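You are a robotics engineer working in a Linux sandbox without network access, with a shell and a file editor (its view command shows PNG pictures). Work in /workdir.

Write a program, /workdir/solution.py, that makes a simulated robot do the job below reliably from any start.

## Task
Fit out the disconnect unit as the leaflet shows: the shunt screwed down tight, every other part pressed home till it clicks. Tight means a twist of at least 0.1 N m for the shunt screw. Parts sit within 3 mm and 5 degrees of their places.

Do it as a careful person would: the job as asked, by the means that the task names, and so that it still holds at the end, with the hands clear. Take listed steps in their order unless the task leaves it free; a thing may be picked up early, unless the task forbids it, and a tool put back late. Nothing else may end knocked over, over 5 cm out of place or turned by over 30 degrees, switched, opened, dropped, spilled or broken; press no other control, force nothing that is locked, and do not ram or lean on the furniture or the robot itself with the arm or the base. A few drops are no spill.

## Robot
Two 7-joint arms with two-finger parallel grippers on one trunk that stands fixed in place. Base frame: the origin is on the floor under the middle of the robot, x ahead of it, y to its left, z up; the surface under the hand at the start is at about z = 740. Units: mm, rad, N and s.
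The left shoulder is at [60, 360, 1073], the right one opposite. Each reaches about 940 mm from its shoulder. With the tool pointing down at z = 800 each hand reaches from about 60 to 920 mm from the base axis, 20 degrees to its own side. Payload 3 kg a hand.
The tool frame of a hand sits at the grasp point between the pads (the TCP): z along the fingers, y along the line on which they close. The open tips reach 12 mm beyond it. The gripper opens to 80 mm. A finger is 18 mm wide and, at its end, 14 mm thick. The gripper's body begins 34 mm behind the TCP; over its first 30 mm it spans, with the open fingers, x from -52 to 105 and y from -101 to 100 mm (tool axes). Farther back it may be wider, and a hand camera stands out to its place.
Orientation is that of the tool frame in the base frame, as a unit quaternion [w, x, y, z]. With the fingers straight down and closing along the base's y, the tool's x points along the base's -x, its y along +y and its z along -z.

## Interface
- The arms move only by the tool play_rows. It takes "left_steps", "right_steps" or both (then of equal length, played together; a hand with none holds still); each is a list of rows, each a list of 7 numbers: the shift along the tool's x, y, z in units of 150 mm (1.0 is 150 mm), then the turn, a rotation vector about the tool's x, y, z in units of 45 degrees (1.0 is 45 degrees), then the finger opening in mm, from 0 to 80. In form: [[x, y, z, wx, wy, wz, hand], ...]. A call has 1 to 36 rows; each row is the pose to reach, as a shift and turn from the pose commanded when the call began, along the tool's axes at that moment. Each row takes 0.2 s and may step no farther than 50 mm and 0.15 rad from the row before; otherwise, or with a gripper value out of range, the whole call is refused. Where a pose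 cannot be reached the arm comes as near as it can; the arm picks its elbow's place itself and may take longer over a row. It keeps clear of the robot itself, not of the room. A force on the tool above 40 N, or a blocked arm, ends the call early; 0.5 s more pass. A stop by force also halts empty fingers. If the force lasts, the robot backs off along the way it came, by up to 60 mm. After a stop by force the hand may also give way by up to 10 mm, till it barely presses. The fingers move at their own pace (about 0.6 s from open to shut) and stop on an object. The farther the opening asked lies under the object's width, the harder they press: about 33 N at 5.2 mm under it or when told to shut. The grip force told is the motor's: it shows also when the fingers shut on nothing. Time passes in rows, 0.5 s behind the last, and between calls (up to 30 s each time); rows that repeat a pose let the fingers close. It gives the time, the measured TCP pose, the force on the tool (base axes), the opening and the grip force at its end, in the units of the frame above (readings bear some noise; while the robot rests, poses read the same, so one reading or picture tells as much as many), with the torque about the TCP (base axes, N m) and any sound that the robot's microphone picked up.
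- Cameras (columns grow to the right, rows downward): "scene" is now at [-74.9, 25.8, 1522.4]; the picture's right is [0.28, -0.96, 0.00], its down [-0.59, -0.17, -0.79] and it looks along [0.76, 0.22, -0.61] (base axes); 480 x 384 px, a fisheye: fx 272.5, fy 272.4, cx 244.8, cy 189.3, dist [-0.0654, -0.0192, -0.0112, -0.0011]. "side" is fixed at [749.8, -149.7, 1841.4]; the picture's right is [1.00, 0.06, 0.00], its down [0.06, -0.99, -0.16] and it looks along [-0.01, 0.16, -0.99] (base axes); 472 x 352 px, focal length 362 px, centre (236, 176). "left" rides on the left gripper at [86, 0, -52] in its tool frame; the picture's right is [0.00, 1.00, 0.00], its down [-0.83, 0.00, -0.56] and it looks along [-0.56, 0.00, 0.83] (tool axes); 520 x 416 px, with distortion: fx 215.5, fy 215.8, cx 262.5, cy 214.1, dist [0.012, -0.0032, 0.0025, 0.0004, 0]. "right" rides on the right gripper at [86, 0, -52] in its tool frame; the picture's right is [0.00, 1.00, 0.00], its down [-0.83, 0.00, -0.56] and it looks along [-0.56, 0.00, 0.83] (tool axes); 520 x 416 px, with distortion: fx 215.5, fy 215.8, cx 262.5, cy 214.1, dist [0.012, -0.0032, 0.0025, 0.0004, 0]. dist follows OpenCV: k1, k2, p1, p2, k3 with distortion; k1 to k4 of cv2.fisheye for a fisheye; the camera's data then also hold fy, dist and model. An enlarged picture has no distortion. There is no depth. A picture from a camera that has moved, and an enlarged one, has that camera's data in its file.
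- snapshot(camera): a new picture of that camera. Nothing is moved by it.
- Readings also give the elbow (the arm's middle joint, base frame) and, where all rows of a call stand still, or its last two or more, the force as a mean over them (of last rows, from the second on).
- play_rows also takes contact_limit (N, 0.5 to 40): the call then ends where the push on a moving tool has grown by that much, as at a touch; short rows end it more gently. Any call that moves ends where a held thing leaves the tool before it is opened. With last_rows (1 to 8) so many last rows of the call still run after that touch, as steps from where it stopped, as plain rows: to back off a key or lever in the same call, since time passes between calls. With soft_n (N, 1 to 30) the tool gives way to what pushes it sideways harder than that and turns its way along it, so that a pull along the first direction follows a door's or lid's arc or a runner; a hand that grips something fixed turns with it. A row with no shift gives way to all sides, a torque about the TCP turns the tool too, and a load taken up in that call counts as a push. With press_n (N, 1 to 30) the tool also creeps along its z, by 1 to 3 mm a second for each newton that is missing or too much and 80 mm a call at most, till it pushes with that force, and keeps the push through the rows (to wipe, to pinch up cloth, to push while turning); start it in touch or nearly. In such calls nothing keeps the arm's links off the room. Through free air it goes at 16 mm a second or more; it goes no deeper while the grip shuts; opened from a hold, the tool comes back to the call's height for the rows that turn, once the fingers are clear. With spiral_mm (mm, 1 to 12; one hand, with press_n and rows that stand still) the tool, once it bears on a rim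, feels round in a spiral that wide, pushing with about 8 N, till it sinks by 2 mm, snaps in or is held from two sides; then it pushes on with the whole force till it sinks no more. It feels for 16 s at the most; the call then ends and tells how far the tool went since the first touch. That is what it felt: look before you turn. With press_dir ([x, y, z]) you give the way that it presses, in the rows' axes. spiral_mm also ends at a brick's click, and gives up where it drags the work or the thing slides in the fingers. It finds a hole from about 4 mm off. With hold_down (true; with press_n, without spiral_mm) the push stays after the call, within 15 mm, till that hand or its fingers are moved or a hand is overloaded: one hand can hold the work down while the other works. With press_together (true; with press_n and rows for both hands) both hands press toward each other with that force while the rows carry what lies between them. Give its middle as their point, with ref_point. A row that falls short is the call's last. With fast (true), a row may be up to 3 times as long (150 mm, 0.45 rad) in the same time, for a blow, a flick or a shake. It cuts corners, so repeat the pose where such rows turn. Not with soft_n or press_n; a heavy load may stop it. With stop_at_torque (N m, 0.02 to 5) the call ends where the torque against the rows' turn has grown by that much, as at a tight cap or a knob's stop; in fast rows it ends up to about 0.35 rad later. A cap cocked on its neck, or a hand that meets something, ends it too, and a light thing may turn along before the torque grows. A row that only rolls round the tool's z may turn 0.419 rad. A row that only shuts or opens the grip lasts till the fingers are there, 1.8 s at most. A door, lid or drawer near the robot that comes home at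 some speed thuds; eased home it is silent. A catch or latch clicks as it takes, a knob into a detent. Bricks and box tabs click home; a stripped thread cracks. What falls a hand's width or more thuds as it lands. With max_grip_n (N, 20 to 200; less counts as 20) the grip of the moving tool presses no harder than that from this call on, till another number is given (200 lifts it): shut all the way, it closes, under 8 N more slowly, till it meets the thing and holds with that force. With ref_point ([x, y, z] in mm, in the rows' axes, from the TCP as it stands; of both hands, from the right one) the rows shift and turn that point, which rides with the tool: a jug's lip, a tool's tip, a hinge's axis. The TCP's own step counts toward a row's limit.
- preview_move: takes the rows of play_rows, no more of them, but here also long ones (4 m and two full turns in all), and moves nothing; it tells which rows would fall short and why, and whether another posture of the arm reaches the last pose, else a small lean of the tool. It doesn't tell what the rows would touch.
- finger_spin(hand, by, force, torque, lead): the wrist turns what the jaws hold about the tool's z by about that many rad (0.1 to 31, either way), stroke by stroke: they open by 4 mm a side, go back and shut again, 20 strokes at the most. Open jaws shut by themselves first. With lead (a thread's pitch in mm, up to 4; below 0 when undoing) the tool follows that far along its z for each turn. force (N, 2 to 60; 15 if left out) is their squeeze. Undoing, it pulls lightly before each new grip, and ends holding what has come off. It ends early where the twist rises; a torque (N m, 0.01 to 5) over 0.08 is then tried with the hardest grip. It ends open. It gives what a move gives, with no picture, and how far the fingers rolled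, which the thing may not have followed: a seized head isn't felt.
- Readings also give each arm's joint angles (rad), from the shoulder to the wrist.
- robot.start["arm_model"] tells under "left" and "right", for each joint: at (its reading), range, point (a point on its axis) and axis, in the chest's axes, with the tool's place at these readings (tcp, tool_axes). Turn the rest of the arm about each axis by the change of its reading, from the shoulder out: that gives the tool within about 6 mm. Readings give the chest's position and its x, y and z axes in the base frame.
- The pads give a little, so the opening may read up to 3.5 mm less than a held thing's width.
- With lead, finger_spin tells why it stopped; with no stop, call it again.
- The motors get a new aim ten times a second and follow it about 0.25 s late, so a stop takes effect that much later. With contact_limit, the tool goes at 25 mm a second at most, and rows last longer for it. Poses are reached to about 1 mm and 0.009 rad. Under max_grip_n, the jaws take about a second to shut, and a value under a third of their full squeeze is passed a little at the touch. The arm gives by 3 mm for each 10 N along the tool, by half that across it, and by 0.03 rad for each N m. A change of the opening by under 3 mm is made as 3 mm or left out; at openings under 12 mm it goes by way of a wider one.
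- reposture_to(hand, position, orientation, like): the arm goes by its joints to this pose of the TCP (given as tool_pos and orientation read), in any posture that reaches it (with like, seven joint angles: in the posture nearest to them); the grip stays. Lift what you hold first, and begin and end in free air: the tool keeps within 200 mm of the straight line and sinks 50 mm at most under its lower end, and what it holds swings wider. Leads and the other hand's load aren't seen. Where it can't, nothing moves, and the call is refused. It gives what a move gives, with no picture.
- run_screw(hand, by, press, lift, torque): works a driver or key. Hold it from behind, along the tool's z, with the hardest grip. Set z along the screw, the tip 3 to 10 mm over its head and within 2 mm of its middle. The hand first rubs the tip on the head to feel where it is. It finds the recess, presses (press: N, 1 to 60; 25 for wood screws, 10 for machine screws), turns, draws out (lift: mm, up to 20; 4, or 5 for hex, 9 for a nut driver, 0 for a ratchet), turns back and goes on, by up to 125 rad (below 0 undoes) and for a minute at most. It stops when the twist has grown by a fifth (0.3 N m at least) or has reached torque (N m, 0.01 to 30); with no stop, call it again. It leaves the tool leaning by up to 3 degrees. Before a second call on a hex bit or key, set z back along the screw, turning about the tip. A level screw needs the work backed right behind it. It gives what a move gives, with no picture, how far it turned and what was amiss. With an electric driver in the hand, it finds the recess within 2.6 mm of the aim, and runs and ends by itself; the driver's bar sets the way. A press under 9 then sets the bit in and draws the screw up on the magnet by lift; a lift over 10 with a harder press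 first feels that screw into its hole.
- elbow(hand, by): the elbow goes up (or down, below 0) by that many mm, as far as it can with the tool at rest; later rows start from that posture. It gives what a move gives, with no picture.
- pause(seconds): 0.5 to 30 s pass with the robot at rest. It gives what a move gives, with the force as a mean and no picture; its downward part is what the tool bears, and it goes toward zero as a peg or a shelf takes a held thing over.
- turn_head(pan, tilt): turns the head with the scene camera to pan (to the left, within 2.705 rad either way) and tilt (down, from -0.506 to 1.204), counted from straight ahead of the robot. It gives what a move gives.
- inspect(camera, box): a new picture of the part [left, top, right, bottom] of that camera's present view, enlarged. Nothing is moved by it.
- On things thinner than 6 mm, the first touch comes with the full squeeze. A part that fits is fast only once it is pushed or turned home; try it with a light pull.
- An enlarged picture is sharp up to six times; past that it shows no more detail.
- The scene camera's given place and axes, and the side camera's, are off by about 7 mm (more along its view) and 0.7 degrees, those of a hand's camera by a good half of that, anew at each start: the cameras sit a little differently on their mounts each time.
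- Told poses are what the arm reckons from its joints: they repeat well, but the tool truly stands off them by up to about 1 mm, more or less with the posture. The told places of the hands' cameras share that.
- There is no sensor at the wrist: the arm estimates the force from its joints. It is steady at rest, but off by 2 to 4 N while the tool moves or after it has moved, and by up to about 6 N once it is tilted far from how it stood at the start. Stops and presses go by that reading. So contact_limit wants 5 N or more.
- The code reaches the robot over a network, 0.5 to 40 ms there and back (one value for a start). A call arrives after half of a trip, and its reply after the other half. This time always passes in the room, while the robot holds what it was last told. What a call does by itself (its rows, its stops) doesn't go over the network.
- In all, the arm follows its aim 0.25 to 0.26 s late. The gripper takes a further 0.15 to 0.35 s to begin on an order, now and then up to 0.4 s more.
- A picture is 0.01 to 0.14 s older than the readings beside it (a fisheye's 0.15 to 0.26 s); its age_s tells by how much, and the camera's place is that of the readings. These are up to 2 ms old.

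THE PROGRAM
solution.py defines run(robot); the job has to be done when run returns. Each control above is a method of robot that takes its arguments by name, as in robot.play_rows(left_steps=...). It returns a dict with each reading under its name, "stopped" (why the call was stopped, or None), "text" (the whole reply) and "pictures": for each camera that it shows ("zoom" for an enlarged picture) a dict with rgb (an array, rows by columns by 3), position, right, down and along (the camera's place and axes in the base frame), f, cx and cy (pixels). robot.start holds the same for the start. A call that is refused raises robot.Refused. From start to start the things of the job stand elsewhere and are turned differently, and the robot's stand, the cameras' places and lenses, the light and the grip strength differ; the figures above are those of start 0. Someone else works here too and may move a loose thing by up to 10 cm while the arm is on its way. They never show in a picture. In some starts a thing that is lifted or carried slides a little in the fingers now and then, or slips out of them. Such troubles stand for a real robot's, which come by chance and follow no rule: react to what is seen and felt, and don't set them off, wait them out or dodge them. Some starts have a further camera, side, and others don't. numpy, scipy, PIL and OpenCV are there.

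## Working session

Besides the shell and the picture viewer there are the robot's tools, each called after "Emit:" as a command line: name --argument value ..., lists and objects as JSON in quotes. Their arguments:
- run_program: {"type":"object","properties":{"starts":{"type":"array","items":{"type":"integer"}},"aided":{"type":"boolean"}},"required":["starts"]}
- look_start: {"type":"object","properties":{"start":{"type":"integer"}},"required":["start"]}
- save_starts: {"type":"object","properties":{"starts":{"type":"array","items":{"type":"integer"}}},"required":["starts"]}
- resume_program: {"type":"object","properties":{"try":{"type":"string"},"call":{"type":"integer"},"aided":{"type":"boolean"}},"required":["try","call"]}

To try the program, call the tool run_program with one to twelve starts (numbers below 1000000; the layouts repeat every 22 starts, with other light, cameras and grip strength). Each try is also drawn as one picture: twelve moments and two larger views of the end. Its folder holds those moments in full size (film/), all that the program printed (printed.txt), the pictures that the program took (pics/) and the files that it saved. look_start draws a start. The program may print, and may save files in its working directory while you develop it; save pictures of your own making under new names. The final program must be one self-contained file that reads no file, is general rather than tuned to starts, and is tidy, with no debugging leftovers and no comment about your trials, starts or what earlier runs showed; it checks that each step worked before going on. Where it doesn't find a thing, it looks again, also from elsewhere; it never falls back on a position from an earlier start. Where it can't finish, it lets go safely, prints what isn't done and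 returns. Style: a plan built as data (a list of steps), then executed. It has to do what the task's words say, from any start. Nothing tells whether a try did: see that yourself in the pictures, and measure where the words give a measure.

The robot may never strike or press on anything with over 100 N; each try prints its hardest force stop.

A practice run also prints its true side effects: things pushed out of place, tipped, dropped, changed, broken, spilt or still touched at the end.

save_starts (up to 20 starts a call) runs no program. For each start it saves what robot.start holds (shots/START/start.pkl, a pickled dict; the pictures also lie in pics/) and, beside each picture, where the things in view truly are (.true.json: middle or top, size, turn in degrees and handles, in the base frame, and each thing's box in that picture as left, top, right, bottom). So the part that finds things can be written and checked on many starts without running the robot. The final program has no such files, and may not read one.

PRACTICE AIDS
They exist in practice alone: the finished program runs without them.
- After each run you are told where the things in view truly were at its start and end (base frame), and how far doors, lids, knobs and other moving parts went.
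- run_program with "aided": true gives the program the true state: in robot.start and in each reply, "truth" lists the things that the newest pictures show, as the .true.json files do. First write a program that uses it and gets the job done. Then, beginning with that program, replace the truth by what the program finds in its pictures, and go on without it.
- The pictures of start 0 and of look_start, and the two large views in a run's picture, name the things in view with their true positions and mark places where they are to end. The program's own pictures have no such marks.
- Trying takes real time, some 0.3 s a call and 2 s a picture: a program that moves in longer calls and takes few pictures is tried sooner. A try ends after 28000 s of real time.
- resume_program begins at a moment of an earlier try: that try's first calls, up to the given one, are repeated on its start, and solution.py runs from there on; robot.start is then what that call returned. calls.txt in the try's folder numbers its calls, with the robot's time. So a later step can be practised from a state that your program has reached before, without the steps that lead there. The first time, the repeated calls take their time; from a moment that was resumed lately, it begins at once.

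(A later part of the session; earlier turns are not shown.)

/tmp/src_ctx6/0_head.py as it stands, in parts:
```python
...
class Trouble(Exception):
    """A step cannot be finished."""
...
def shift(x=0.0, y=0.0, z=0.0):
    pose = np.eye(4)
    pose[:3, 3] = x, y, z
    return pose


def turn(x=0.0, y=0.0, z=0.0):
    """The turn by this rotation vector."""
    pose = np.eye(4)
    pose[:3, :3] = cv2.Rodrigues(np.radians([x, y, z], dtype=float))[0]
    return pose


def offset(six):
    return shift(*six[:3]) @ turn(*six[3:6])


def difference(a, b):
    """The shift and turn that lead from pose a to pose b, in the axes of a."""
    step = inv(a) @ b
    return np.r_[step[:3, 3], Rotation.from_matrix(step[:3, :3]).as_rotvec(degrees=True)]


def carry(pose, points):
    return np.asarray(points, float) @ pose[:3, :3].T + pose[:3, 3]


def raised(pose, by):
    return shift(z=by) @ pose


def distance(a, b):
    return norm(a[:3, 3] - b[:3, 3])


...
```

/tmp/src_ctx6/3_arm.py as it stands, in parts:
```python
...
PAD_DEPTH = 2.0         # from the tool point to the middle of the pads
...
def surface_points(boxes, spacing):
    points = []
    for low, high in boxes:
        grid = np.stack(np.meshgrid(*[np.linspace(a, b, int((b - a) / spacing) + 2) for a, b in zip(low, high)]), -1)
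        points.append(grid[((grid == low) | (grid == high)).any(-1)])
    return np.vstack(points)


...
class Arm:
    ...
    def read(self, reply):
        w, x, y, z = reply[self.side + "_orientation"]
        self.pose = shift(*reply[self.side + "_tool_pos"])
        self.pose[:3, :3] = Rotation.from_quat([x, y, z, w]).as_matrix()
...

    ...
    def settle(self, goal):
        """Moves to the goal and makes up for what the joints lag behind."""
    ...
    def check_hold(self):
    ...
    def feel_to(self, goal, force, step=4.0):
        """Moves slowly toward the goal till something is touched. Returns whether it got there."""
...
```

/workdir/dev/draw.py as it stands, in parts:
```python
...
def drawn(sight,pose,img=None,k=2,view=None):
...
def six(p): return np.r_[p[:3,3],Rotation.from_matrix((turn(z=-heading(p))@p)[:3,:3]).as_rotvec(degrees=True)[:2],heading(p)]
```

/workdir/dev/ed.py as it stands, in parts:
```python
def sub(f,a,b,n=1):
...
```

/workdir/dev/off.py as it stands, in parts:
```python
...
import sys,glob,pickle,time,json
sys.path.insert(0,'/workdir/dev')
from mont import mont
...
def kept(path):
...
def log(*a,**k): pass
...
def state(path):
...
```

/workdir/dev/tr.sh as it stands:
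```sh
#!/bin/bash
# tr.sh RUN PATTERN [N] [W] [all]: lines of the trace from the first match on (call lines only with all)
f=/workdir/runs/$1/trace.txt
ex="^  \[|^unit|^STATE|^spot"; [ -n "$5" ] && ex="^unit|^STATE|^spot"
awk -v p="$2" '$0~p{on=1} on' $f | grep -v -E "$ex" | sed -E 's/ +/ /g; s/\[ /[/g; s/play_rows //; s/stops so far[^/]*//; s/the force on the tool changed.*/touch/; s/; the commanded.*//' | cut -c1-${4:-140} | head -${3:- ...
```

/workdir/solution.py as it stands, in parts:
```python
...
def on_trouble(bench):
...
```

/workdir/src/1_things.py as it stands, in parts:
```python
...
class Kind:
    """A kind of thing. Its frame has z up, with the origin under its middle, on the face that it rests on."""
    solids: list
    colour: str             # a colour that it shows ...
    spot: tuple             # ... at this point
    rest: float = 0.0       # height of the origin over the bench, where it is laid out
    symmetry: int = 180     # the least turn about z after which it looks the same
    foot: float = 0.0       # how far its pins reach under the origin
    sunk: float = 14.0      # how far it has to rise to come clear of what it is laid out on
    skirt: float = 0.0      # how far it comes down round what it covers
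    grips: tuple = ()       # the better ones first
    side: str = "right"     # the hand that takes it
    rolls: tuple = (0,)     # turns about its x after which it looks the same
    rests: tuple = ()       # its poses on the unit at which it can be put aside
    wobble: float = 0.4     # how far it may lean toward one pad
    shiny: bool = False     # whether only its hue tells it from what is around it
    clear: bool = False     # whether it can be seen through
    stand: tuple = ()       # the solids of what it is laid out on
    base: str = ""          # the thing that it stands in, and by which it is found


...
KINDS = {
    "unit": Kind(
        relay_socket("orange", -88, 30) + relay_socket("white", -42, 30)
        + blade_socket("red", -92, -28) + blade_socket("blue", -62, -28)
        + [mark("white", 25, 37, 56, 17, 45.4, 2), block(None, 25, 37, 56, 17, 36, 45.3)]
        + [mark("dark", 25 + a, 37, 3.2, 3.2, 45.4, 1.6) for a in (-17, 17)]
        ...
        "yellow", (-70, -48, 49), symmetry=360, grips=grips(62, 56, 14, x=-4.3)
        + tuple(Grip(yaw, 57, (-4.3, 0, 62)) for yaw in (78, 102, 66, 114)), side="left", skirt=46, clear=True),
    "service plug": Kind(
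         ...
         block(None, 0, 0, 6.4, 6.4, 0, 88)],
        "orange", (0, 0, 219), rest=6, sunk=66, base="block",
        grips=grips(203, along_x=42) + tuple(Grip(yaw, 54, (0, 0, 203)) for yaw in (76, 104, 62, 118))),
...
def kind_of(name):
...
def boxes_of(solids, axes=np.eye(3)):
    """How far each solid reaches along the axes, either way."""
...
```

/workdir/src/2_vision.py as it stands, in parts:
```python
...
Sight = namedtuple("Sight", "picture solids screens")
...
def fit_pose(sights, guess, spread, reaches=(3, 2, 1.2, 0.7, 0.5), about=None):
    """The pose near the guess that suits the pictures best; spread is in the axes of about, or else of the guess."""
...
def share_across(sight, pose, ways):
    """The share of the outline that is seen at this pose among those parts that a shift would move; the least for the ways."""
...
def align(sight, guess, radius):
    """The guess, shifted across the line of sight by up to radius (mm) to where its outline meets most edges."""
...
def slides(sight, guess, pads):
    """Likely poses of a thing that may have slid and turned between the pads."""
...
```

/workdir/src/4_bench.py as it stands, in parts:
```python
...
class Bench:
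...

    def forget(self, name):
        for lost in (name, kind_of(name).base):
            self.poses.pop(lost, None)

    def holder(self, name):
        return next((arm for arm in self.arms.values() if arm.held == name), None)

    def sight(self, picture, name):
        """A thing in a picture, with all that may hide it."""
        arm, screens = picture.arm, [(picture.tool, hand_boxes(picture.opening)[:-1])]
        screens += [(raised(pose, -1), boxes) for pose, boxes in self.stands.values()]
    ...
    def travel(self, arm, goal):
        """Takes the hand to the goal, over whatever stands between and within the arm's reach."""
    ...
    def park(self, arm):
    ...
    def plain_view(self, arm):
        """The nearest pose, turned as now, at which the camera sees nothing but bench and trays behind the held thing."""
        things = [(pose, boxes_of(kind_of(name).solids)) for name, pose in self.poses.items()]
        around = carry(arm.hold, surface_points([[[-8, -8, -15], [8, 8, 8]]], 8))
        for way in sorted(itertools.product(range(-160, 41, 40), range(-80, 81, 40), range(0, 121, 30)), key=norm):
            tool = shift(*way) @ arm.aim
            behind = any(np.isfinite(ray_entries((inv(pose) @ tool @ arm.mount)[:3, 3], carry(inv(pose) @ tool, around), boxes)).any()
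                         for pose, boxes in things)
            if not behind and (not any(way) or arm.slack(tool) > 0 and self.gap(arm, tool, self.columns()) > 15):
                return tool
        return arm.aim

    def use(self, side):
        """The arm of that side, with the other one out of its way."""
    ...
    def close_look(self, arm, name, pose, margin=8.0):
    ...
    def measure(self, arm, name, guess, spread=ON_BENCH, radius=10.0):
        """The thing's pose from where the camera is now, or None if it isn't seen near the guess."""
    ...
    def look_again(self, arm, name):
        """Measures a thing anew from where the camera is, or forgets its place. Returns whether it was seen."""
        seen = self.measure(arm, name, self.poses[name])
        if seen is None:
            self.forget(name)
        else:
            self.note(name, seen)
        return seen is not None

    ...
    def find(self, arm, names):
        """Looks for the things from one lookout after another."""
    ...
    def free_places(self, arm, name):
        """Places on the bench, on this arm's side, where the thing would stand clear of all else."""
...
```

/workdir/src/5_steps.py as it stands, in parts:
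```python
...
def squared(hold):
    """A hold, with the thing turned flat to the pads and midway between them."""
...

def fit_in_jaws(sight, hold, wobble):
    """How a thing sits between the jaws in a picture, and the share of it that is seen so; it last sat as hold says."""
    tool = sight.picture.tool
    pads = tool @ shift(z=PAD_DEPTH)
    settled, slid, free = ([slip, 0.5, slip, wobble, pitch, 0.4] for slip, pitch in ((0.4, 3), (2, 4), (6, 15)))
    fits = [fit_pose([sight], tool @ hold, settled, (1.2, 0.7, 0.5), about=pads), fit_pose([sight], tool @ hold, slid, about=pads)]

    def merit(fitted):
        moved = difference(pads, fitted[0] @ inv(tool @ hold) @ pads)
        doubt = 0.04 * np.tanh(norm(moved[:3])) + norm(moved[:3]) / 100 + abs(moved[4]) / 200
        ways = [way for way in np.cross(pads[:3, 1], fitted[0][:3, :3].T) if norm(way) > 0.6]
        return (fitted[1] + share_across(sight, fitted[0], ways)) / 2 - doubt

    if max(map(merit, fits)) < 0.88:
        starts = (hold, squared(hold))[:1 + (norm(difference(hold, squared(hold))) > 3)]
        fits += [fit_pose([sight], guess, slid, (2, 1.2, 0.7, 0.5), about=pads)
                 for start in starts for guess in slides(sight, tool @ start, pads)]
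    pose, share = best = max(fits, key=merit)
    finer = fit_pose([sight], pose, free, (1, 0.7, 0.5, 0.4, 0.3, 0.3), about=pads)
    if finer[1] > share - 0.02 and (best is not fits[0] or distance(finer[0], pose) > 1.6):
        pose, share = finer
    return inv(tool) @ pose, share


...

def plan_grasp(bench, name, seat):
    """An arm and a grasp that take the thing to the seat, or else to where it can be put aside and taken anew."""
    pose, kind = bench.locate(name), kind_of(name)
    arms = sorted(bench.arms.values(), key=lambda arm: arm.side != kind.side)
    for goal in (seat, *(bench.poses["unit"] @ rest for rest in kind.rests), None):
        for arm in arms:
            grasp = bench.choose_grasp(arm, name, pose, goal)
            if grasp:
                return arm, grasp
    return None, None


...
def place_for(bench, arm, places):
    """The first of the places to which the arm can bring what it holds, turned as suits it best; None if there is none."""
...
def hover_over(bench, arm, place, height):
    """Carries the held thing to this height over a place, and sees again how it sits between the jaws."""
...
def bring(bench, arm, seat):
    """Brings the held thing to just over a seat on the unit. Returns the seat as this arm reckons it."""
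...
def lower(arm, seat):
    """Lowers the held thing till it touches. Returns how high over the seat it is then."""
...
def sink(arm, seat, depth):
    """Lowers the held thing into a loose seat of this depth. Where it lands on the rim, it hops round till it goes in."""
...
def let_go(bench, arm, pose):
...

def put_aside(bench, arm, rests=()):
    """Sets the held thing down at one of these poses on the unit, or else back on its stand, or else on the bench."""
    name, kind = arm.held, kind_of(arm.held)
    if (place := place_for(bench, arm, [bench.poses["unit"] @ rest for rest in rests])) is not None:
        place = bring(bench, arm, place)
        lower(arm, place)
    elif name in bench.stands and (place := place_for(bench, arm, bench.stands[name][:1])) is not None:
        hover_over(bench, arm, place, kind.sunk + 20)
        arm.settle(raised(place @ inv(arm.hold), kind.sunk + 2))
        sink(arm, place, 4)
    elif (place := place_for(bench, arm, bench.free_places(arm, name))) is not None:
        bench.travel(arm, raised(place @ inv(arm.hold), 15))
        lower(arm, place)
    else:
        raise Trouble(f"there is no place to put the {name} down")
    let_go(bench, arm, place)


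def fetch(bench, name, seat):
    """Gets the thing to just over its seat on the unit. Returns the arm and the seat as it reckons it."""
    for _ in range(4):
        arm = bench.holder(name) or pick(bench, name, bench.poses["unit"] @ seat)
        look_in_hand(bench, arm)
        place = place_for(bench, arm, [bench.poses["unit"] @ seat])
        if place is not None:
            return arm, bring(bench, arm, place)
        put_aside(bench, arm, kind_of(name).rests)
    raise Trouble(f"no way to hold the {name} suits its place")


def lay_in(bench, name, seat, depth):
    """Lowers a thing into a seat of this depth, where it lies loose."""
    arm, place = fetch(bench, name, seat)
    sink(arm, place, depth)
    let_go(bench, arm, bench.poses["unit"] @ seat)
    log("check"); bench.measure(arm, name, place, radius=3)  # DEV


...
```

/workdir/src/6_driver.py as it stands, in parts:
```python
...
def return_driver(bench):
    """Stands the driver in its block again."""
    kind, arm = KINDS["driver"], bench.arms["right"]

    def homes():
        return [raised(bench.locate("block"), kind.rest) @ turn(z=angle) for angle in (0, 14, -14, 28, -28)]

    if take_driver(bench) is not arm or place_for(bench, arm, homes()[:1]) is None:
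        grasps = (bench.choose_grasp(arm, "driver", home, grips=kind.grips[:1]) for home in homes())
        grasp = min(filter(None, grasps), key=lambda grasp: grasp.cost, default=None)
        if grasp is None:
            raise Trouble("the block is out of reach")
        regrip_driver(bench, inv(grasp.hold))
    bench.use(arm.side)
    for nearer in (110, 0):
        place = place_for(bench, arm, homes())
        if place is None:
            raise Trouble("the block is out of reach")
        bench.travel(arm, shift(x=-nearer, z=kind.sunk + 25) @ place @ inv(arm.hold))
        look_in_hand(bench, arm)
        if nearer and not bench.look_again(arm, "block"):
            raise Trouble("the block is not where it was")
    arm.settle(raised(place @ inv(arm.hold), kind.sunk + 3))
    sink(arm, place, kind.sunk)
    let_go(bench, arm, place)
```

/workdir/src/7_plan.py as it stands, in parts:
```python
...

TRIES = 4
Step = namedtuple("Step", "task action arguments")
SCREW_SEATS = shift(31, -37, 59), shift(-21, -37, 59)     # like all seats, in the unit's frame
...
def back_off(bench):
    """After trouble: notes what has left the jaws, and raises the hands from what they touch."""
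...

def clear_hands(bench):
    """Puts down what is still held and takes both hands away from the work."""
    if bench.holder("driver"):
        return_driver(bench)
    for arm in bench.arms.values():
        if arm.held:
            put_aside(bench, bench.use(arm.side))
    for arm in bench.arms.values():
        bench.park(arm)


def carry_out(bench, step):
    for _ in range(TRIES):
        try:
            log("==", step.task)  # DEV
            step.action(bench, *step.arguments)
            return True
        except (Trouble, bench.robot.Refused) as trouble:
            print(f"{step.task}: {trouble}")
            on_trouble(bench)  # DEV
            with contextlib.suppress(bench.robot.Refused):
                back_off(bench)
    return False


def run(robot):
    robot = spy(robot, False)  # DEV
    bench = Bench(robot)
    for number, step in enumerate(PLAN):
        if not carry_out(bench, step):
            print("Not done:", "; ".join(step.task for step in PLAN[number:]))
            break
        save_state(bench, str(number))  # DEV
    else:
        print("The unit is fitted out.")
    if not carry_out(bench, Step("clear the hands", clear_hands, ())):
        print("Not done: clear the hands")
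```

```bash
cd /workdir && cat > /tmp/e2.py <<'E'
import sys; sys.path.insert(0,'/workdir/dev')
from ed import sub
sub('4_bench.py','''    def forget(self, name):
        for lost in (name, kind_of(name).base):
            self.poses.pop(lost, None)
''','''    def forget(self, name):
        """Forgets where a thing is, and what may have been moved with it. Returns the things to look for."""
        kind, lost = kind_of(name), [name]
        if name in self.stands and name not in self.handled:
            mates = [other for other in self.stands if kind_of(other).side == kind.side]
            self.stands = {other: stand for other, stand in self.stands.items() if other not in mates}
            lost = [other for other in mates if other not in self.handled]
        self.poses = {other: pose for other, pose in self.poses.items() if other not in (*lost, kind.base)}
        return [kind.base] if kind.base else lost
''')
sub('4_bench.py','''        """Measures a thing anew from where the camera is, or forgets its place. Returns whether it was seen."""''',
'''        """Measures a thing anew from where the camera is, or else looks for it elsewhere. Returns whether it was there."""''')
sub('4_bench.py','''        if seen is None:
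            self.forget(name)
''','''        if seen is None:
            self.find(arm, self.forget(name))
''')
sub('6_driver.py','''        if nearer and not bench.look_again(arm, "block"):''','''        if nearer and not bench.look_again(arm, "block"):''')
s=open('/workdir/src/7_plan.py').read()
a=s.index('def clear_hands('); b=s.index('def carry_out(')
s=s[:a]+'''def empty_hands(bench):
    """Puts what is still held back where it belongs."""
    if bench.holder("driver"):
        return_driver(bench)
    for arm in bench.arms.values():
        if arm.held:
            put_aside(bench, bench.use(arm.side))


def clear_hands(bench):
    """Sets down by feel whatever could not be put back, and takes both hands away from the work."""
    for arm in bench.arms.values():
        if arm.held:
            set_down(bench, bench.use(arm.side))
    for arm in bench.arms.values():
        bench.park(arm)


CLOSING = [Step("put back what is held", empty_hands, ()), Step("take the hands away", clear_hands, ())]


'''+s[b:]
s=s.replace('''    if not carry_out(bench, Step("clear the hands", clear_hands, ())):
        print("Not done: clear the hands")
''','''    for step in CLOSING:
        if not carry_out(bench, step):
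            print("Not done:", step.task)
''')
open('/workdir/src/7_plan.py','w').write(s)
s=open('/workdir/src/5_steps.py').read()
a=s.index('def put_aside('); b=s.index('def fetch(')
s=s[:a]+'''def set_down(bench, arm):
    """Sets the held thing down by feel on a free part of the bench, upright if the hand can be turned so."""
    places = list(bench.free_places(arm, arm.held))
    place = place_for(bench, arm, places)
    if place is None:
        place = shift(*(places[0] - arm.aim @ arm.hold)[:3, 3] + (0, 0, 30)) @ arm.aim @ arm.hold
    bench.travel(arm, raised(place @ inv(arm.hold), 30))
    arm.feel_to(raised(arm.aim, -90), 6)
    let_go(bench, arm, place)


def put_aside(bench, arm, rests=()):
    """Sets the held thing down at one of these poses on the unit, or else back on its stand, or else on the bench."""
    name, kind = arm.held, kind_of(arm.held)
    if (place := place_for(bench, arm, [bench.poses["unit"] @ rest for rest in rests])) is not None:
        place = bring(bench, arm, place)
        lower(arm, place)
    elif name in bench.stands and (place := place_for(bench, arm, bench.stands[name][:1])) is not None:
        hover_over(bench, arm, place, kind.sunk + 20)
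        arm.settle(raised(place @ inv(arm.hold), kind.sunk + 2))
        sink(arm, place, 4)
    else:
        return set_down(bench, arm)
    let_go(bench, arm, place)


'''+s[b:]
open('/workdir/src/5_steps.py','w').write(s)
E
python3 /tmp/e2.py; ./build.sh draw h snap
```

```text
1510 solution.py
```

Emit:
run_program --starts '[124,125,147,133,155]'

```text
start 124: the program ran to its end; ended at 110 s after 74 calls; force stops 0; side effects: none; picture: runs/030_start124/film.png
truly, at the start (base frame, mm): copper shunt middle [858.0, -259.0, 750.0], turned -65.0 degrees; shunt screw middle [628.0, -330.0, 762.0], turned -69.0 degrees; shunt screw middle [639.0, -358.0, 762.0], turned -69.0 degrees; cartridge fuse middle [606.0, -272.0, 771.0], turned -69.0 degrees; precharge resistor middle [635.0, 179.0, 761.0], turned -85.0 degrees; precharge relay middle [618.0, 364.0, 765.0], turned -85.0 degrees; heater relay middle [622.0, 314.0, 765.0], turned -85.0 degrees; large blade fuse middle [627.0, 266.0, 763.0], turned -85.0 degrees; large blade fuse middle [630.0, 232.0, 763.0], turned -85.0 degrees; clear cover middle [869.0, 265.0, 776.0], turned -102.0 degrees; service plug middle [656.0, -401.0, 771.0], turned -69.0 degrees; fuse holder middle [628.0, -330.0, 755.0], turned -69.0 degrees; relay holder middle [627.0, 266.0, 749.0], turned -85.0 degrees; electric cross screwdriver middle [971.0, -373.0, 899.0], turned -54.0 degrees; way bar (green end pushed in: it drives in; red: o middle [967.0, -376.0, 848.0], slid to 5.0 (shut -5.0, open 5.0)
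truly, at the end (base frame, mm): copper shunt middle [740.0, -281.0, 750.0], turned -84.0 degrees; shunt screw middle [628.0, -330.0, 762.0], turned -69.0 degrees; shunt screw middle [639.0, -358.0, 762.0], turned -69.0 degrees; cartridge fuse middle [606.0, -272.0, 771.0], turned -69.0 degrees; precharge resistor middle [635.0, 179.0, 761.0], turned -85.0 degrees; precharge relay middle [618.0, 364.0, 765.0], turned -85.0 degrees; heater relay middle [622.0, 314.0, 765.0], turned -85.0 degrees; large blade fuse middle [627.0, 266.0, 763.0], turned -85.0 degrees; large blade fuse middle [630.0, 232.0, 763.0], turned -85.0 degrees; clear cover middle [869.0, 265.0, 776.0], turned -102.0 degrees; service plug middle [656.0, -401.0, 771.0], turned -69.0 degrees; fuse holder middle [628.0, -330.0, 755.0], turned -69.0 degrees; relay holder middle [627.0, 266.0, 749.0], turned -85.0 degrees
truly, parts that move: way bar (green end pushed in: it drives in; red: o slides from -5 (shut) to 5 (open) mm: 5 at the start, 5 to 5 on the way, 5 at the end; electric cross screwdriver shaft turns from 0 (shut) to 360 (open) degrees: -0 at the start, -0 to -0 on the way, -0 at the end
lay the shunt in its nest: the shunt is not seen between the jaws
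lay the shunt in its nest: the shunt is not seen between the jaws
lay the shunt in its nest: the shunt is not seen between the jaws
lay the shunt in its nest: the shunt is not seen between the jaws
Not done: lay the shunt in its nest; stand the first screw in the shunt; stand the second screw in the shunt; tighten the first screw; tighten the second screw; put the driver back; press the resistor home; press the cartridge fuse home; press the white relay home; press the orange relay home; press the blue fuse home; press the red fuse home; press the cover home; press the service plug home

start 125: the program ran to its end; ended at 685 s after 429 calls; force stops 0; side effects: none; picture: runs/030_start125/film.png
truly, at the start (base frame, mm): copper shunt middle [846.0, -297.0, 750.0], turned -69.0 degrees; shunt screw middle [762.0, -357.0, 762.0], turned -81.0 degrees; shunt screw middle [766.0, -386.0, 762.0], turned -81.0 degrees; cartridge fuse middle [752.0, -296.0, 771.0], turned -81.0 degrees; precharge resistor middle [751.0, 148.0, 761.0], turned -95.0 degrees; precharge relay middle [769.0, 333.0, 765.0], turned -95.0 degrees; heater relay middle [764.0, 284.0, 765.0], turned -95.0 degrees; large blade fuse middle [760.0, 236.0, 763.0], turned -95.0 degrees; large blade fuse middle [756.0, 202.0, 763.0], turned -95.0 degrees; clear cover middle [946.0, 269.0, 776.0], turned -57.0 degrees; service plug middle [774.0, -432.0, 771.0], turned -81.0 degrees; relay holder middle [760.0, 236.0, 749.0], turned -95.0 degrees; fuse holder middle [762.0, -357.0, 755.0], turned -81.0 degrees; electric cross screwdriver middle [867.0, -431.0, 899.0], turned -90.0 degrees; way bar (green end pushed in: it drives in; red: o middle [862.0, -431.0, 848.0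], slid to 5.0 (shut -5.0, open 5.0)
truly, at the end (base frame, mm): copper shunt middle [733.0, -56.0, 797.0], turned 90.0 degrees; shunt screw middle [733.0, -29.0, 791.0], turned -16.0 degrees; shunt screw middle [733.0, -81.0, 791.0], turned -18.0 degrees; cartridge fuse middle [770.0, -60.0, 793.0], turned -90.0 degrees; precharge resistor middle [807.0, -75.0, 790.0], turned -90.0 degrees; precharge relay middle [800.0, 38.0, 796.0], turned -90.0 degrees; heater relay middle [800.0, -8.0, 796.0], turned -90.0 degrees; large blade fuse middle [742.0, 42.0, 793.0], turned -90.0 degrees; large blade fuse middle [742.0, 12.0, 793.0], turned -90.0 degrees; clear cover middle [770.0, -50.0, 806.0], turned -90.0 degrees; service plug middle [770.0, -135.0, 826.0], turned -90.0 degrees
truly, parts that move: way bar (green end pushed in: it drives in; red: o slides from -5 (shut) to 5 (open) mm: 5 at the start, 5 to 5 on the way, 5 at the end; electric cross screwdriver shaft turns from 0 (shut) to 360 (open) degrees: -0 at the start, -3821.7 to -0 on the way, -3821.7 at the end
The unit is fitted out.

start 147: the program ran to its end; ended at 673 s after 433 calls; force stops 0; side effects: none; picture: runs/030_start147/film.png
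truly, at the start (base frame, mm): copper shunt middle [846.0, -297.0, 750.0], turned -69.0 degrees; shunt screw middle [762.0, -357.0, 762.0], turned -81.0 degrees; shunt screw middle [766.0, -386.0, 762.0], turned -81.0 degrees; cartridge fuse middle [752.0, -296.0, 771.0], turned -81.0 degrees; precharge resistor middle [751.0, 148.0, 761.0], turned -95.0 degrees; precharge relay middle [769.0, 333.0, 765.0], turned -95.0 degrees; heater relay middle [764.0, 284.0, 765.0], turned -95.0 degrees; large blade fuse middle [760.0, 236.0, 763.0], turned -95.0 degrees; large blade fuse middle [756.0, 202.0, 763.0], turned -95.0 degrees; clear cover middle [946.0, 269.0, 776.0], turned -57.0 degrees; service plug middle [774.0, -432.0, 771.0], turned -81.0 degrees; relay holder middle [760.0, 236.0, 749.0], turned -95.0 degrees; fuse holder middle [762.0, -357.0, 755.0], turned -81.0 degrees; electric cross screwdriver middle [867.0, -431.0, 899.0], turned -90.0 degrees; way bar (green end pushed in: it drives in; red: o middle [862.0, -431.0, 848.0], slid to 5.0 (shut -5.0, open 5.0); electric cross screwdriver shaft middle [867.0, -431.0, 795.0], turned to -0.0 degrees (shut 0.0, open 360.0)
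truly, at the end (base frame, mm): copper shunt middle [733.0, -56.0, 797.0], turned -90.0 degrees; shunt screw middle [733.0, -29.0, 791.0], turned -16.0 degrees; shunt screw middle [733.0, -81.0, 791.0], turned -17.0 degrees; cartridge fuse middle [770.0, -60.0, 793.0], turned -90.0 degrees; precharge resistor middle [807.0, -75.0, 790.0], turned -90.0 degrees; precharge relay middle [800.0, 38.0, 796.0], turned -90.0 degrees; heater relay middle [800.0, -8.0, 797.0], turned -90.0 degrees; large blade fuse middle [742.0, 42.0, 793.0], turned -90.0 degrees; large blade fuse middle [742.0, 12.0, 793.0], turned -90.0 degrees; clear cover middle [770.0, -50.0, 806.0], turned -90.0 degrees; service plug middle [769.0, -134.0, 826.0], turned -90.0 degrees
truly, parts that move: way bar (green end pushed in: it drives in; red: o slides from -5 (shut) to 5 (open) mm: 5 at the start, 5 to 5 on the way, 5 at the end; electric cross screwdriver shaft turns from 0 (shut) to 360 (open) degrees: -0 at the start, -3818 to -0 on the way, -3818 at the end
The unit is fitted out.

start 133: the program ran to its end; ended at 646 s after 386 calls; force stops 0; side effects: none; picture: runs/030_start133/film.png
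truly, at the start (base frame, mm): copper shunt middle [848.0, -210.0, 750.0], turned -114.0 degrees; shunt screw middle [673.0, -240.0, 762.0], turned -70.0 degrees; shunt screw middle [683.0, -268.0, 762.0], turned -70.0 degrees; cartridge fuse middle [653.0, -181.0, 771.0], turned -70.0 degrees; precharge resistor middle [655.0, 104.0, 761.0], turned -90.0 degrees; precharge relay middle [654.0, 290.0, 765.0], turned -90.0 degrees; heater relay middle [655.0, 240.0, 765.0], turned -90.0 degrees; large blade fuse middle [655.0, 192.0, 763.0], turned -90.0 degrees; large blade fuse middle [655.0, 158.0, 763.0], turned -90.0 degrees; clear cover middle [858.0, 217.0, 776.0], turned -93.0 degrees; service plug middle [699.0, -311.0, 771.0], turned -70.0 degrees; fuse holder middle [673.0, -240.0, 755.0], turned -70.0 degrees; relay holder middle [655.0, 192.0, 749.0], turned -90.0 degrees; electric cross screwdriver middle [943.0, -366.0, 899.0], turned -54.0 degrees; way bar (green end pushed in: it drives in; red: o middle [939.0, -369.0, 848.0], slid to 5.0 (shut -5.0, open 5.0); electric cross screwdriver shaft middle [944.0, -366.0, 795.0], turned to -0.0 degrees (shut 0.0, open 360.0)
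truly, at the end (base frame, mm): copper shunt middle [733.0, -55.0, 797.0], turned -90.0 degrees; shunt screw middle [733.0, -29.0, 791.0], turned 22.0 degrees; shunt screw middle [733.0, -81.0, 791.0], turned -156.0 degrees; cartridge fuse middle [770.0, -60.0, 793.0], turned -90.0 degrees; precharge resistor middle [807.0, -76.0, 790.0], turned 90.0 degrees; precharge relay middle [800.0, 38.0, 796.0], turned -90.0 degrees; heater relay middle [799.0, -8.0, 797.0], turned -90.0 degrees; large blade fuse middle [742.0, 42.0, 793.0], turned -90.0 degrees; large blade fuse middle [742.0, 12.0, 793.0], turned -90.0 degrees; clear cover middle [770.0, -50.0, 806.0], turned -90.0 degrees; service plug middle [769.0, -134.0, 826.0], turned -90.0 degrees
truly, parts that move: way bar (green end pushed in: it drives in; red: o slides from -5 (shut) to 5 (open) mm: 5 at the start, 5 to 5 on the way, 5 at the end; electric cross screwdriver shaft turns from 0 (shut) to 360 (open) degrees: -0 at the start, -3764.2 to -0 on the way, -3764.2 at the end
The unit is fitted out.

start 155: the program ran to its end; ended at 660 s after 403 calls; force stops 0; side effects: none; picture: runs/030_start155/film.png
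truly, at the start (base frame, mm): copper shunt middle [848.0, -210.0, 750.0], turned -114.0 degrees; shunt screw middle [673.0, -240.0, 762.0], turned -70.0 degrees; shunt screw middle [683.0, -268.0, 762.0], turned -70.0 degrees; cartridge fuse middle [653.0, -181.0, 771.0], turned -70.0 degrees; precharge resistor middle [655.0, 104.0, 761.0], turned -90.0 degrees; precharge relay middle [654.0, 290.0, 765.0], turned -90.0 degrees; heater relay middle [655.0, 240.0, 765.0], turned -90.0 degrees; large blade fuse middle [655.0, 192.0, 763.0], turned -90.0 degrees; large blade fuse middle [655.0, 158.0, 763.0], turned -90.0 degrees; clear cover middle [858.0, 217.0, 776.0], turned -93.0 degrees; service plug middle [699.0, -311.0, 771.0], turned -70.0 degrees; fuse holder middle [673.0, -240.0, 755.0], turned -70.0 degrees; relay holder middle [655.0, 192.0, 749.0], turned -90.0 degrees; electric cross screwdriver middle [943.0, -366.0, 899.0], turned -54.0 degrees; way bar (green end pushed in: it drives in; red: o middle [939.0, -369.0, 848.0], slid to 5.0 (shut -5.0, open 5.0); electric cross screwdriver shaft middle [944.0, -366.0, 795.0], turned to -0.0 degrees (shut 0.0, open 360.0)
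truly, at the end (base frame, mm): copper shunt middle [733.0, -56.0, 797.0], turned -90.0 degrees; shunt screw middle [733.0, -29.0, 791.0], turned -4.0 degrees; shunt screw middle [733.0, -81.0, 791.0], turned -148.0 degrees; cartridge fuse middle [770.0, -60.0, 793.0], turned -90.0 degrees; precharge resistor middle [807.0, -76.0, 790.0], turned 90.0 degrees; precharge relay middle [800.0, 38.0, 796.0], turned -90.0 degrees; heater relay middle [800.0, -8.0, 797.0], turned -90.0 degrees; large blade fuse middle [742.0, 42.0, 793.0], turned -90.0 degrees; large blade fuse middle [742.0, 12.0, 793.0], turned -90.0 degrees; clear cover middle [770.0, -50.0, 806.0], turned -90.0 degrees; service plug middle [769.0, -134.0, 826.0], turned -90.0 degrees
truly, parts that move: way bar (green end pushed in: it drives in; red: o slides from -5 (shut) to 5 (open) mm: 5 at the start, 5 to 5 on the way, 5 at the end; electric cross screwdriver shaft turns from 0 (shut) to 360 (open) degrees: -0 at the start, -3880.7 to -0 on the way, -3880.7 at the end
press the service plug home: the right arm was stopped: stopped in row 5 (right hand): the held thing left the tool; the commanded pose is now the measured one
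The unit is fitted out.
```

```bash
cd /workdir; dev/rs.sh 030; dev/tr.sh 030_start124 "== lay the shunt" 22 170 all; dev/tr.sh 030_start155 "== press the service" 16 170 all; grep -h -A1 "^check" runs/030*/trace.txt | grep measured | sed 's/  */ /g'
```

```text
start124 shunt(1.7,0.8,-7|0.48 k003) 
   TROUBLE 1 the shunt is not seen between the jaws call 57 <lay the shunt in its nest> shunt(1.6,0.8,-8|0.46 k004) 
   TROUBLE 2 the shunt is not seen between the jaws call 60 <lay the shunt in its nest> shunt(1.6,0.8,-7|0.47 k005) 
   TROUBLE 3 the shunt is not seen between the jaws call 63 <lay the shunt in its nest> shunt(1.7,0.8,-8|0.46 k006) 
   TROUBLE 4 the shunt is not seen between the jaws call 66 <lay the shunt in its nest>
start125 meas screw 1 0.46 k010
start133 meas screw 1 0.35 k010 meas screw 2 0.58 k015
start147 meas screw 1 0.37 k010 meas screw 2 0.63 k015 resistor(0.5,-1.9,-9|0.88 k038) meas resistor 0.62 k043
start155 meas screw 1 0.29 k010 meas screw 2 0.59 k015 
   TROUBLE 1 the right arm was stopped: stopped in row 5 (right hand): the held thing left the tool call 374 <press the service plug home>
== lay the shunt in its nest
 [47] 64.6 l p[440.7, 419.3, 1090.0] F[-1.0, -0.8, -0.3] o76.2 g0.1 
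 [48] 69.1 r p[861.1, -258.4, 806.7] F[1.8, 1.4, 0.6] o40.9 g0.1 
measured shunt [2.06 3.61 -0.27 0.02 0.02 0.18] 1.0 k001
seen shunt [2.06 3.61 -0.27 0.02 0.02 0.18] tool [857.27 -258.19 761.69 0. -168.01 169.38] 32
 [50] 70.2 r p[857.3, -258.4, 786.1] F[1.3, 0.9, 0.7] o40.9 g0.1 
 [51] 72.1 r {'contact_limit': 10} p[857.6, -258.1, 761.5] F[2.0, 1.2, 1.4] o40.9 g0.1 
 [52] 73.4 r p[857.6, -258.2, 761.5] F[2.1, 0.8, 1.4] o30.7 g41.9 
 [53] 74.6 r p[857.3, -258.3, 777.9] F[2.4, 0.9, 0.0] o30.7 g41.9 
 [54] 75.5 r p[857.2, -258.0, 808.3] F[2.4, -0.9, 0.0] o30.7 g42.0 
in hand shunt [-0.25 -0.01 -0.11 -0.13 -0.13 -0.09] 0.99 k002
 [56] 80.0 r p[733.3, -55.3, 834.4] F[3.3, 1.8, -0.9] o30.4 g42.5 
in hand shunt [1.69 0.11 0.75 0.25 -7.44 -0.34] 0.48 k003
TROUBLE 1 the shunt is not seen between the jaws at ['lay_in', 'fetch', 'bring', 'hover_over', 'look_in_hand'] call 57
 [58] 83.8 l p[439.9, 420.1, 1090.0] F[0.7, -0.7, -0.3] o76.2 g0.1 
 [59] 85.0 r p[733.3, -55.4, 835.2] F[3.4, 1.8, -0.9] o30.4 g41.7 
== lay the shunt in its nest
in hand shunt [1.61 0.11 0.77 0.18 -7.57 -0.22] 0.46 k004
TROUBLE 2 the shunt is not seen between the jaws at ['lay_in', 'fetch', 'look_in_hand'] call 60
 [61] 87.9 l p[440.1, 420.1, 1089.9] F[0.7, -0.9, -0.2] o76.2 g0.0 
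 [62] 89.0 r p[733.3, -55.4, 835.2] F[3.3, 1.8, -0.9] o30.4 g41.8 
== lay the shunt in its nest
== press the service plug home
 [367] 606.1 l p[438.0, 420.2, 1088.0] F[0.5, -0.3, 1.4] o60.9 g0.1 
 [368] 606.8 l p[439.8, 420.0, 1089.5] F[-1.6, 0.7, 0.7] o60.9 g0.1 
 [369] 610.6 r p[698.6, -311.5, 836.1] F[0.1, 0.3, 0.5] o21.9 g0.1 
measured service plug [-0.04 -0.64 0.19 -0. -0.02 -0.76] 0.98 k065
seen service plug [-0.04 -0.64 0.19 -0. -0.02 -0.76] tool [698.74 -311.07 791.99 -0. -180. -160.42] 13
 [371] 611.5 r p[698.9, -311.4, 817.8] F[1.3, -1.8, 0.3] o21.9 g0.0 
 [372] 613.4 r {'contact_limit': 10} p[698.8, -311.2, 791.6] F[1.1, 0.1, 2.1] o21.9 g0.0 
 [373] 614.8 r p[698.9, -311.1, 791.7] F[1.5, 0.3, 2.1] o12.6 g38.0 
 [374] 616.4 r p[699.1, -311.2, 819.7] F[1.0, 0.6, -0.1] o0.0 g29.5 stopped in row 5 (right hand): the held thing left the tool
TROUBLE 1 the right arm was stopped: stopped in row 5 (right hand): the held thing left the tool
 [375] 617.5 l p[439.8, 420.1, 1089.6] F[1.3, -0.2, 0.3] o60.9 g0.0 
 [376] 618.6 r p[699.2, -311.1, 819.9] F[0.9, 0.6, 0.4] o0.0 g30.1 
== press the service plug home
 [377] 621.0 r p[640.1, -230.5, 1019.5] F[0.4, 0.2, -1.1] o80.1 g0.0 
 [380] 624.5 r p[698.0, -309.7, 836.2] F[1.3, -0.7, 1.3] o21.9 g0.1 
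measured shunt [ 0.3 0.15 0.21 -0.02 -0. 0.03] 0.9 k005
measured screw 1 [ 0.54 -0.29 -0.03 0. -0. -0.04] 0.46 k010
measured screw 2 [ 0.54 -0.03 -0.03 0. -0. -0.1 ] 0.68 k015
measured shunt [ 0.15 -0.36 -0.09 -0. 0.02 0.02] 0.72 k005
measured screw 1 [-0.46 0.64 -0.02 0. 0. -0.05] 0.35 k010
measured screw 2 [ 0.39 -0.21 -0.04 -0. -0. 0.06] 0.58 k015
measured shunt [-0.24 -0.21 -0.71 0.1 -0.06 0.25] 0.98 k005
measured screw 1 [ 0.54 0.28 -0.05 0. -0. -0.03] 0.37 k010
measured screw 2 [ 0.56 -0.26 -0.01 0. 0. 0.29] 0.63 k015
measured shunt [-1.11 -0.33 -0.65 0.01 0.02 0.02] 0.72 k005
measured screw 1 [-0.1 0.79 -0.04 -0. -0. -0.13] 0.29 k010
measured screw 2 [ 0.12 0.63 -0.08 0. -0. 0.23] 0.59 k015
```

```bash
cd /workdir && python3 dev/mont.py view/a.png 3 0.6 runs/030_start124/k002.jpg runs/030_start124/k003.jpg runs/030_start133/k005.jpg runs/030_start133/k010.jpg runs/030_start133/k015.jpg runs/030_start147/k038.jpg
```

```text
(no output)
```

View /workdir/view/a.png

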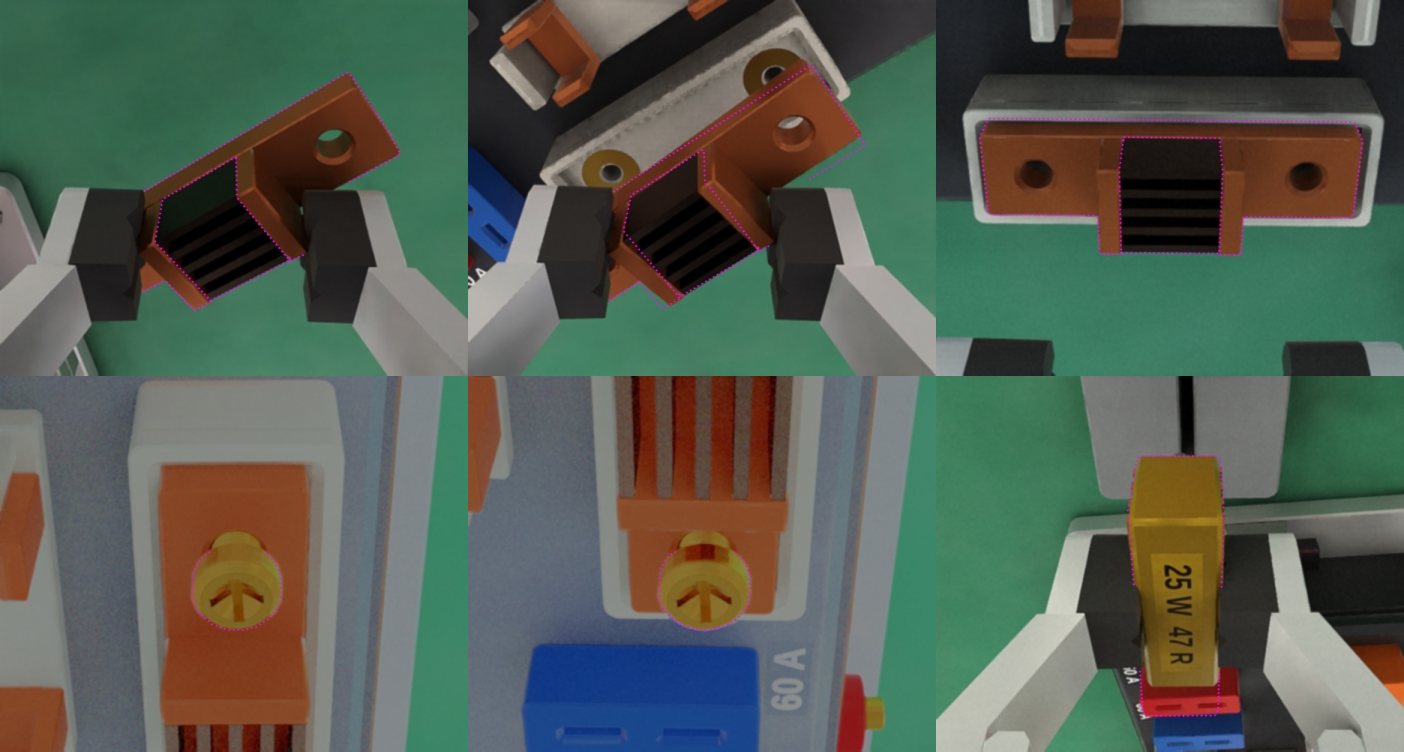

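```bash
cd /workdir && cat > /tmp/c.py <<'E'
exec(open('/workdir/dev/off.py').read())
np.set_printoptions(precision=2,suppress=True)
p0,d0=kept('030_start124/k002'); p,d=kept('030_start124/k003')
hold=inv(p0.tool)@d0['pose']; sight=Sight(p,KINDS['shunt'].solids,d['screens']); pads=p.tool@shift(z=2)
rng=np.random.default_rng(0); out=[]
t=time.time()
for k in range(80):
    g=pads@offset(rng.normal(size=6)*[2,.5,2,5,8,5])@inv(pads)@p.tool@hold
    q,s=fit_pose([sight],align(sight,g,4),[3,1,3,6,8,6],about=pads); out.append((s,difference(pads,q@inv(p.tool@hold)@pads),q))
print(time.time()-t)
out.sort(key=lambda e:-e[0])
for s,m,q in out[:40:3]: print(round(s,2),m)
cv2.imwrite('/workdir/view/a.png',drawn(sight,out[0][2],k=1.5))
E
python3 /tmp/c.py
```

```text
6.6190185546875
0.95 [-0.1  -0.13  0.7   0.79 -0.2  -5.72]
0.95 [-0.14 -0.1   0.69  0.95 -0.05 -5.65]
0.95 [-0.16 -0.07  0.67  1.08  0.08 -5.61]
0.94 [-0.18 -0.08  0.71  1.15 -0.02 -5.52]
0.94 [-0.11 -0.1   0.68  0.98 -0.1  -5.61]
0.94 [-0.15 -0.08  0.68  1.04  0.04 -5.62]
0.94 [-0.16 -0.08  0.68  1.09  0.06 -5.58]
0.94 [-0.13 -0.11  0.7   0.9  -0.11 -5.69]
0.94 [-0.16 -0.09  0.69  1.03  0.   -5.62]
0.94 [-0.07 -0.13  0.67  0.81 -0.17 -5.7 ]
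0.94 [-0.13 -0.12  0.7   0.87 -0.11 -5.7 ]
0.94 [-0.12 -0.13  0.71  0.82 -0.18 -5.69]
0.94 [-0.1  -0.12  0.69  0.84 -0.17 -5.69]
0.94 [-0.05 -0.12  0.65  0.82 -0.19 -5.69]
```

```bash
cd /workdir && cat > /tmp/e3.py <<'E'
import sys; sys.path.insert(0,'/workdir/dev')
from ed import sub
s=open('/workdir/src/5_steps.py').read()
a=s.index('def fit_in_jaws('); b=s.index('def plan_grasp(')
s=s[:a]+'''def slid_by(before, after):
    """The shift and turn, about the middle of the pads, that lead from one hold to another."""
    return difference(shift(z=PAD_DEPTH), after @ inv(before) @ shift(z=PAD_DEPTH))


def fit_in_jaws(sight, hold, wobble):
    """How a thing sits between the jaws in a picture, and the share of it that is seen so; it last sat as hold says."""
    tool = sight.picture.tool
    pads = tool @ shift(z=PAD_DEPTH)
    settled, slid, free = ([slip, 0.5, slip, wobble, pitch, 0.4] for slip, pitch in ((0.4, 3), (2, 4), (6, 15)))
    fits = [fit_pose([sight], tool @ hold, settled, (1.2, 0.7, 0.5), about=pads),
            fit_pose([sight], tool @ hold, slid, about=pads)]

    def merit(fitted):
        moved = slid_by(hold, inv(tool) @ fitted[0])
        doubt = 0.04 * np.tanh(norm(moved[:3])) + norm(moved[:3]) / 100 + norm(moved[3:]) / 200
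        ways = [way for way in np.cross(pads[:3, 1], fitted[0][:3, :3].T) if norm(way) > 0.6]
        return (fitted[1] + share_across(sight, fitted[0], ways)) / 2 - doubt

    if max(map(merit, fits)) < 0.88:
        starts = [tool @ hold]
        if norm(slid_by(hold, squared(hold))) > 3:
            starts.append(tool @ squared(hold))
            fits += [fit_pose([sight], pads @ turn(z=twist) @ inv(pads) @ starts[0], [3, 1, 3, 6, 8, 6], about=pads)
                     for twist in range(-24, 25, 6)]
        fits += [fit_pose([sight], guess, slid, (2, 1.2, 0.7, 0.5), about=pads)
                 for start in starts for guess in slides(sight, start, pads)]
    pose, share = best = max(fits, key=merit)
    finer = fit_pose([sight], pose, free, (1, 0.7, 0.5, 0.4, 0.3, 0.3), about=pads)
    if finer[1] > share - 0.02 and (best is not fits[0] or distance(finer[0], pose) > 1.6):
        pose, share = finer
    return inv(tool) @ pose, share


def look_in_hand(bench, arm):
    """Sees how the held thing sits between the jaws now; in doubt, once more with nothing but bench behind it."""
    name, kind = arm.held, kind_of(arm.held)
    for plain in (True,) if kind.shiny else (False,) if kind.bulky else (False, True):
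        if plain:
            bench.travel(arm, bench.plain_view(arm))
        arm.check_hold()
        sight = bench.sight(bench.close_look(arm, name, arm.pose @ arm.hold, 12), name)
        hold, share = fit_in_jaws(sight, arm.hold, kind.wobble)
        moved = slid_by(arm.hold, hold)
        log("in hand", name, moved, round(share, 2), keep=(sight, arm.pose @ hold))  # DEV
        if share > 0.7 and norm(moved[:3]) < 1.5 and norm(moved[3:]) < 4:
            break
    if share < 0.5:
        raise Trouble(f"the {name} is not seen between the jaws")
    arm.hold = hold


'''+s[b:]
open('/workdir/src/5_steps.py','w').write(s)
sub('5_steps.py','''    log("check"); bench.measure(arm, name, place, radius=3)  # DEV
''','')
sub('1_things.py','''    clear: bool = False     # whether it can be seen through
''','''    clear: bool = False     # whether it can be seen through
    bulky: bool = False     # whether it fills the view of the hand that holds it
''')
sub('1_things.py','skirt=46, clear=True),','skirt=46, clear=True, bulky=True),')
sub('1_things.py','sunk=66, base="block",','sunk=66, base="block", bulky=True,')
sub('4_bench.py','''        around = carry(arm.hold, surface_points([[[-8, -8, -15], [8, 8, 8]]], 8))
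''','''        around = carry(arm.hold, surface_points(boxes_of(kind_of(arm.held).solids) + [[-3], [3]], 12))
''')
s=open('/workdir/src/7_plan.py').read()
a=s.index('def carry_out('); b=s.index('def run(')
s=s[:a]+'''def attempt(bench, step):
    """Tries a step once. Returns whether it worked."""
    try:
        log("==", step.task)  # DEV
        step.action(bench, *step.arguments)
        return True
    except (Trouble, bench.robot.Refused) as trouble:
        print(f"{step.task}: {trouble}")
        on_trouble(bench)  # DEV
        with contextlib.suppress(bench.robot.Refused):
            back_off(bench)
        return False


def carry_out(bench, step):
    """Tries a step twice, and then twice more, starting afresh with empty hands. Returns whether it worked."""
    for _ in range(ROUNDS):
        if attempt(bench, step) or attempt(bench, step):
            return True
        attempt(bench, PUT_BACK)
    return False


'''+s[b:]
s=s.replace('TRIES = 4\n','ROUNDS = 3\n')
s=s.replace('''CLOSING = [Step("put back what is held", empty_hands, ()), Step("take the hands away", clear_hands, ())]''',
'''PUT_BACK = Step("put back what is held", empty_hands, ())
WITHDRAW = Step("take the hands away", clear_hands, ())''')
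s=s.replace('''    for step in CLOSING:
        if not carry_out(bench, step):
            print("Not done:", step.task)
''','''    if not carry_out(bench, WITHDRAW):
        print("Not done:", WITHDRAW.task)
''')
s=s.replace('"""Tries a step twice, and then twice more, starting afresh with empty hands. Returns whether it worked."""','"""Tries a step in rounds of two attempts; each round ends with empty hands. Returns whether it worked."""')
open('/workdir/src/7_plan.py','w').write(s)
E
python3 /tmp/e3.py; ./build.sh draw h snap; cat > /tmp/c.py <<'E'
exec(open('/workdir/dev/off.py').read())
np.set_printoptions(precision=2,suppress=True)
p0,d0=kept('030_start124/k002'); p,d=kept('030_start124/k003')
hold=inv(p0.tool)@d0['pose']; sight=Sight(p,KINDS['shunt'].solids,d['screens'])
t=time.time(); h,s=fit_in_jaws(sight,hold,.4); print(slid_by(hold,h),s,time.time()-t)
b=state('030_start124/state_t1'); a=b.arms['right']; t=time.time(); print(six(a.aim),six(b.plain_view(a)),time.time()-t)
E
python3 /tmp/c.py
```

```text
1533 solution.py
[-0.19 -0.11  0.74  0.87 -0.08 -5.7 ] 0.941685042231005 2.6566951274871826
[ 733.22  -55.    835.18   -0.02 -167.99  145.02] [ 693.22  -55.    835.18   -0.02 -167.99  145.02] 0.008598089218139648
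```

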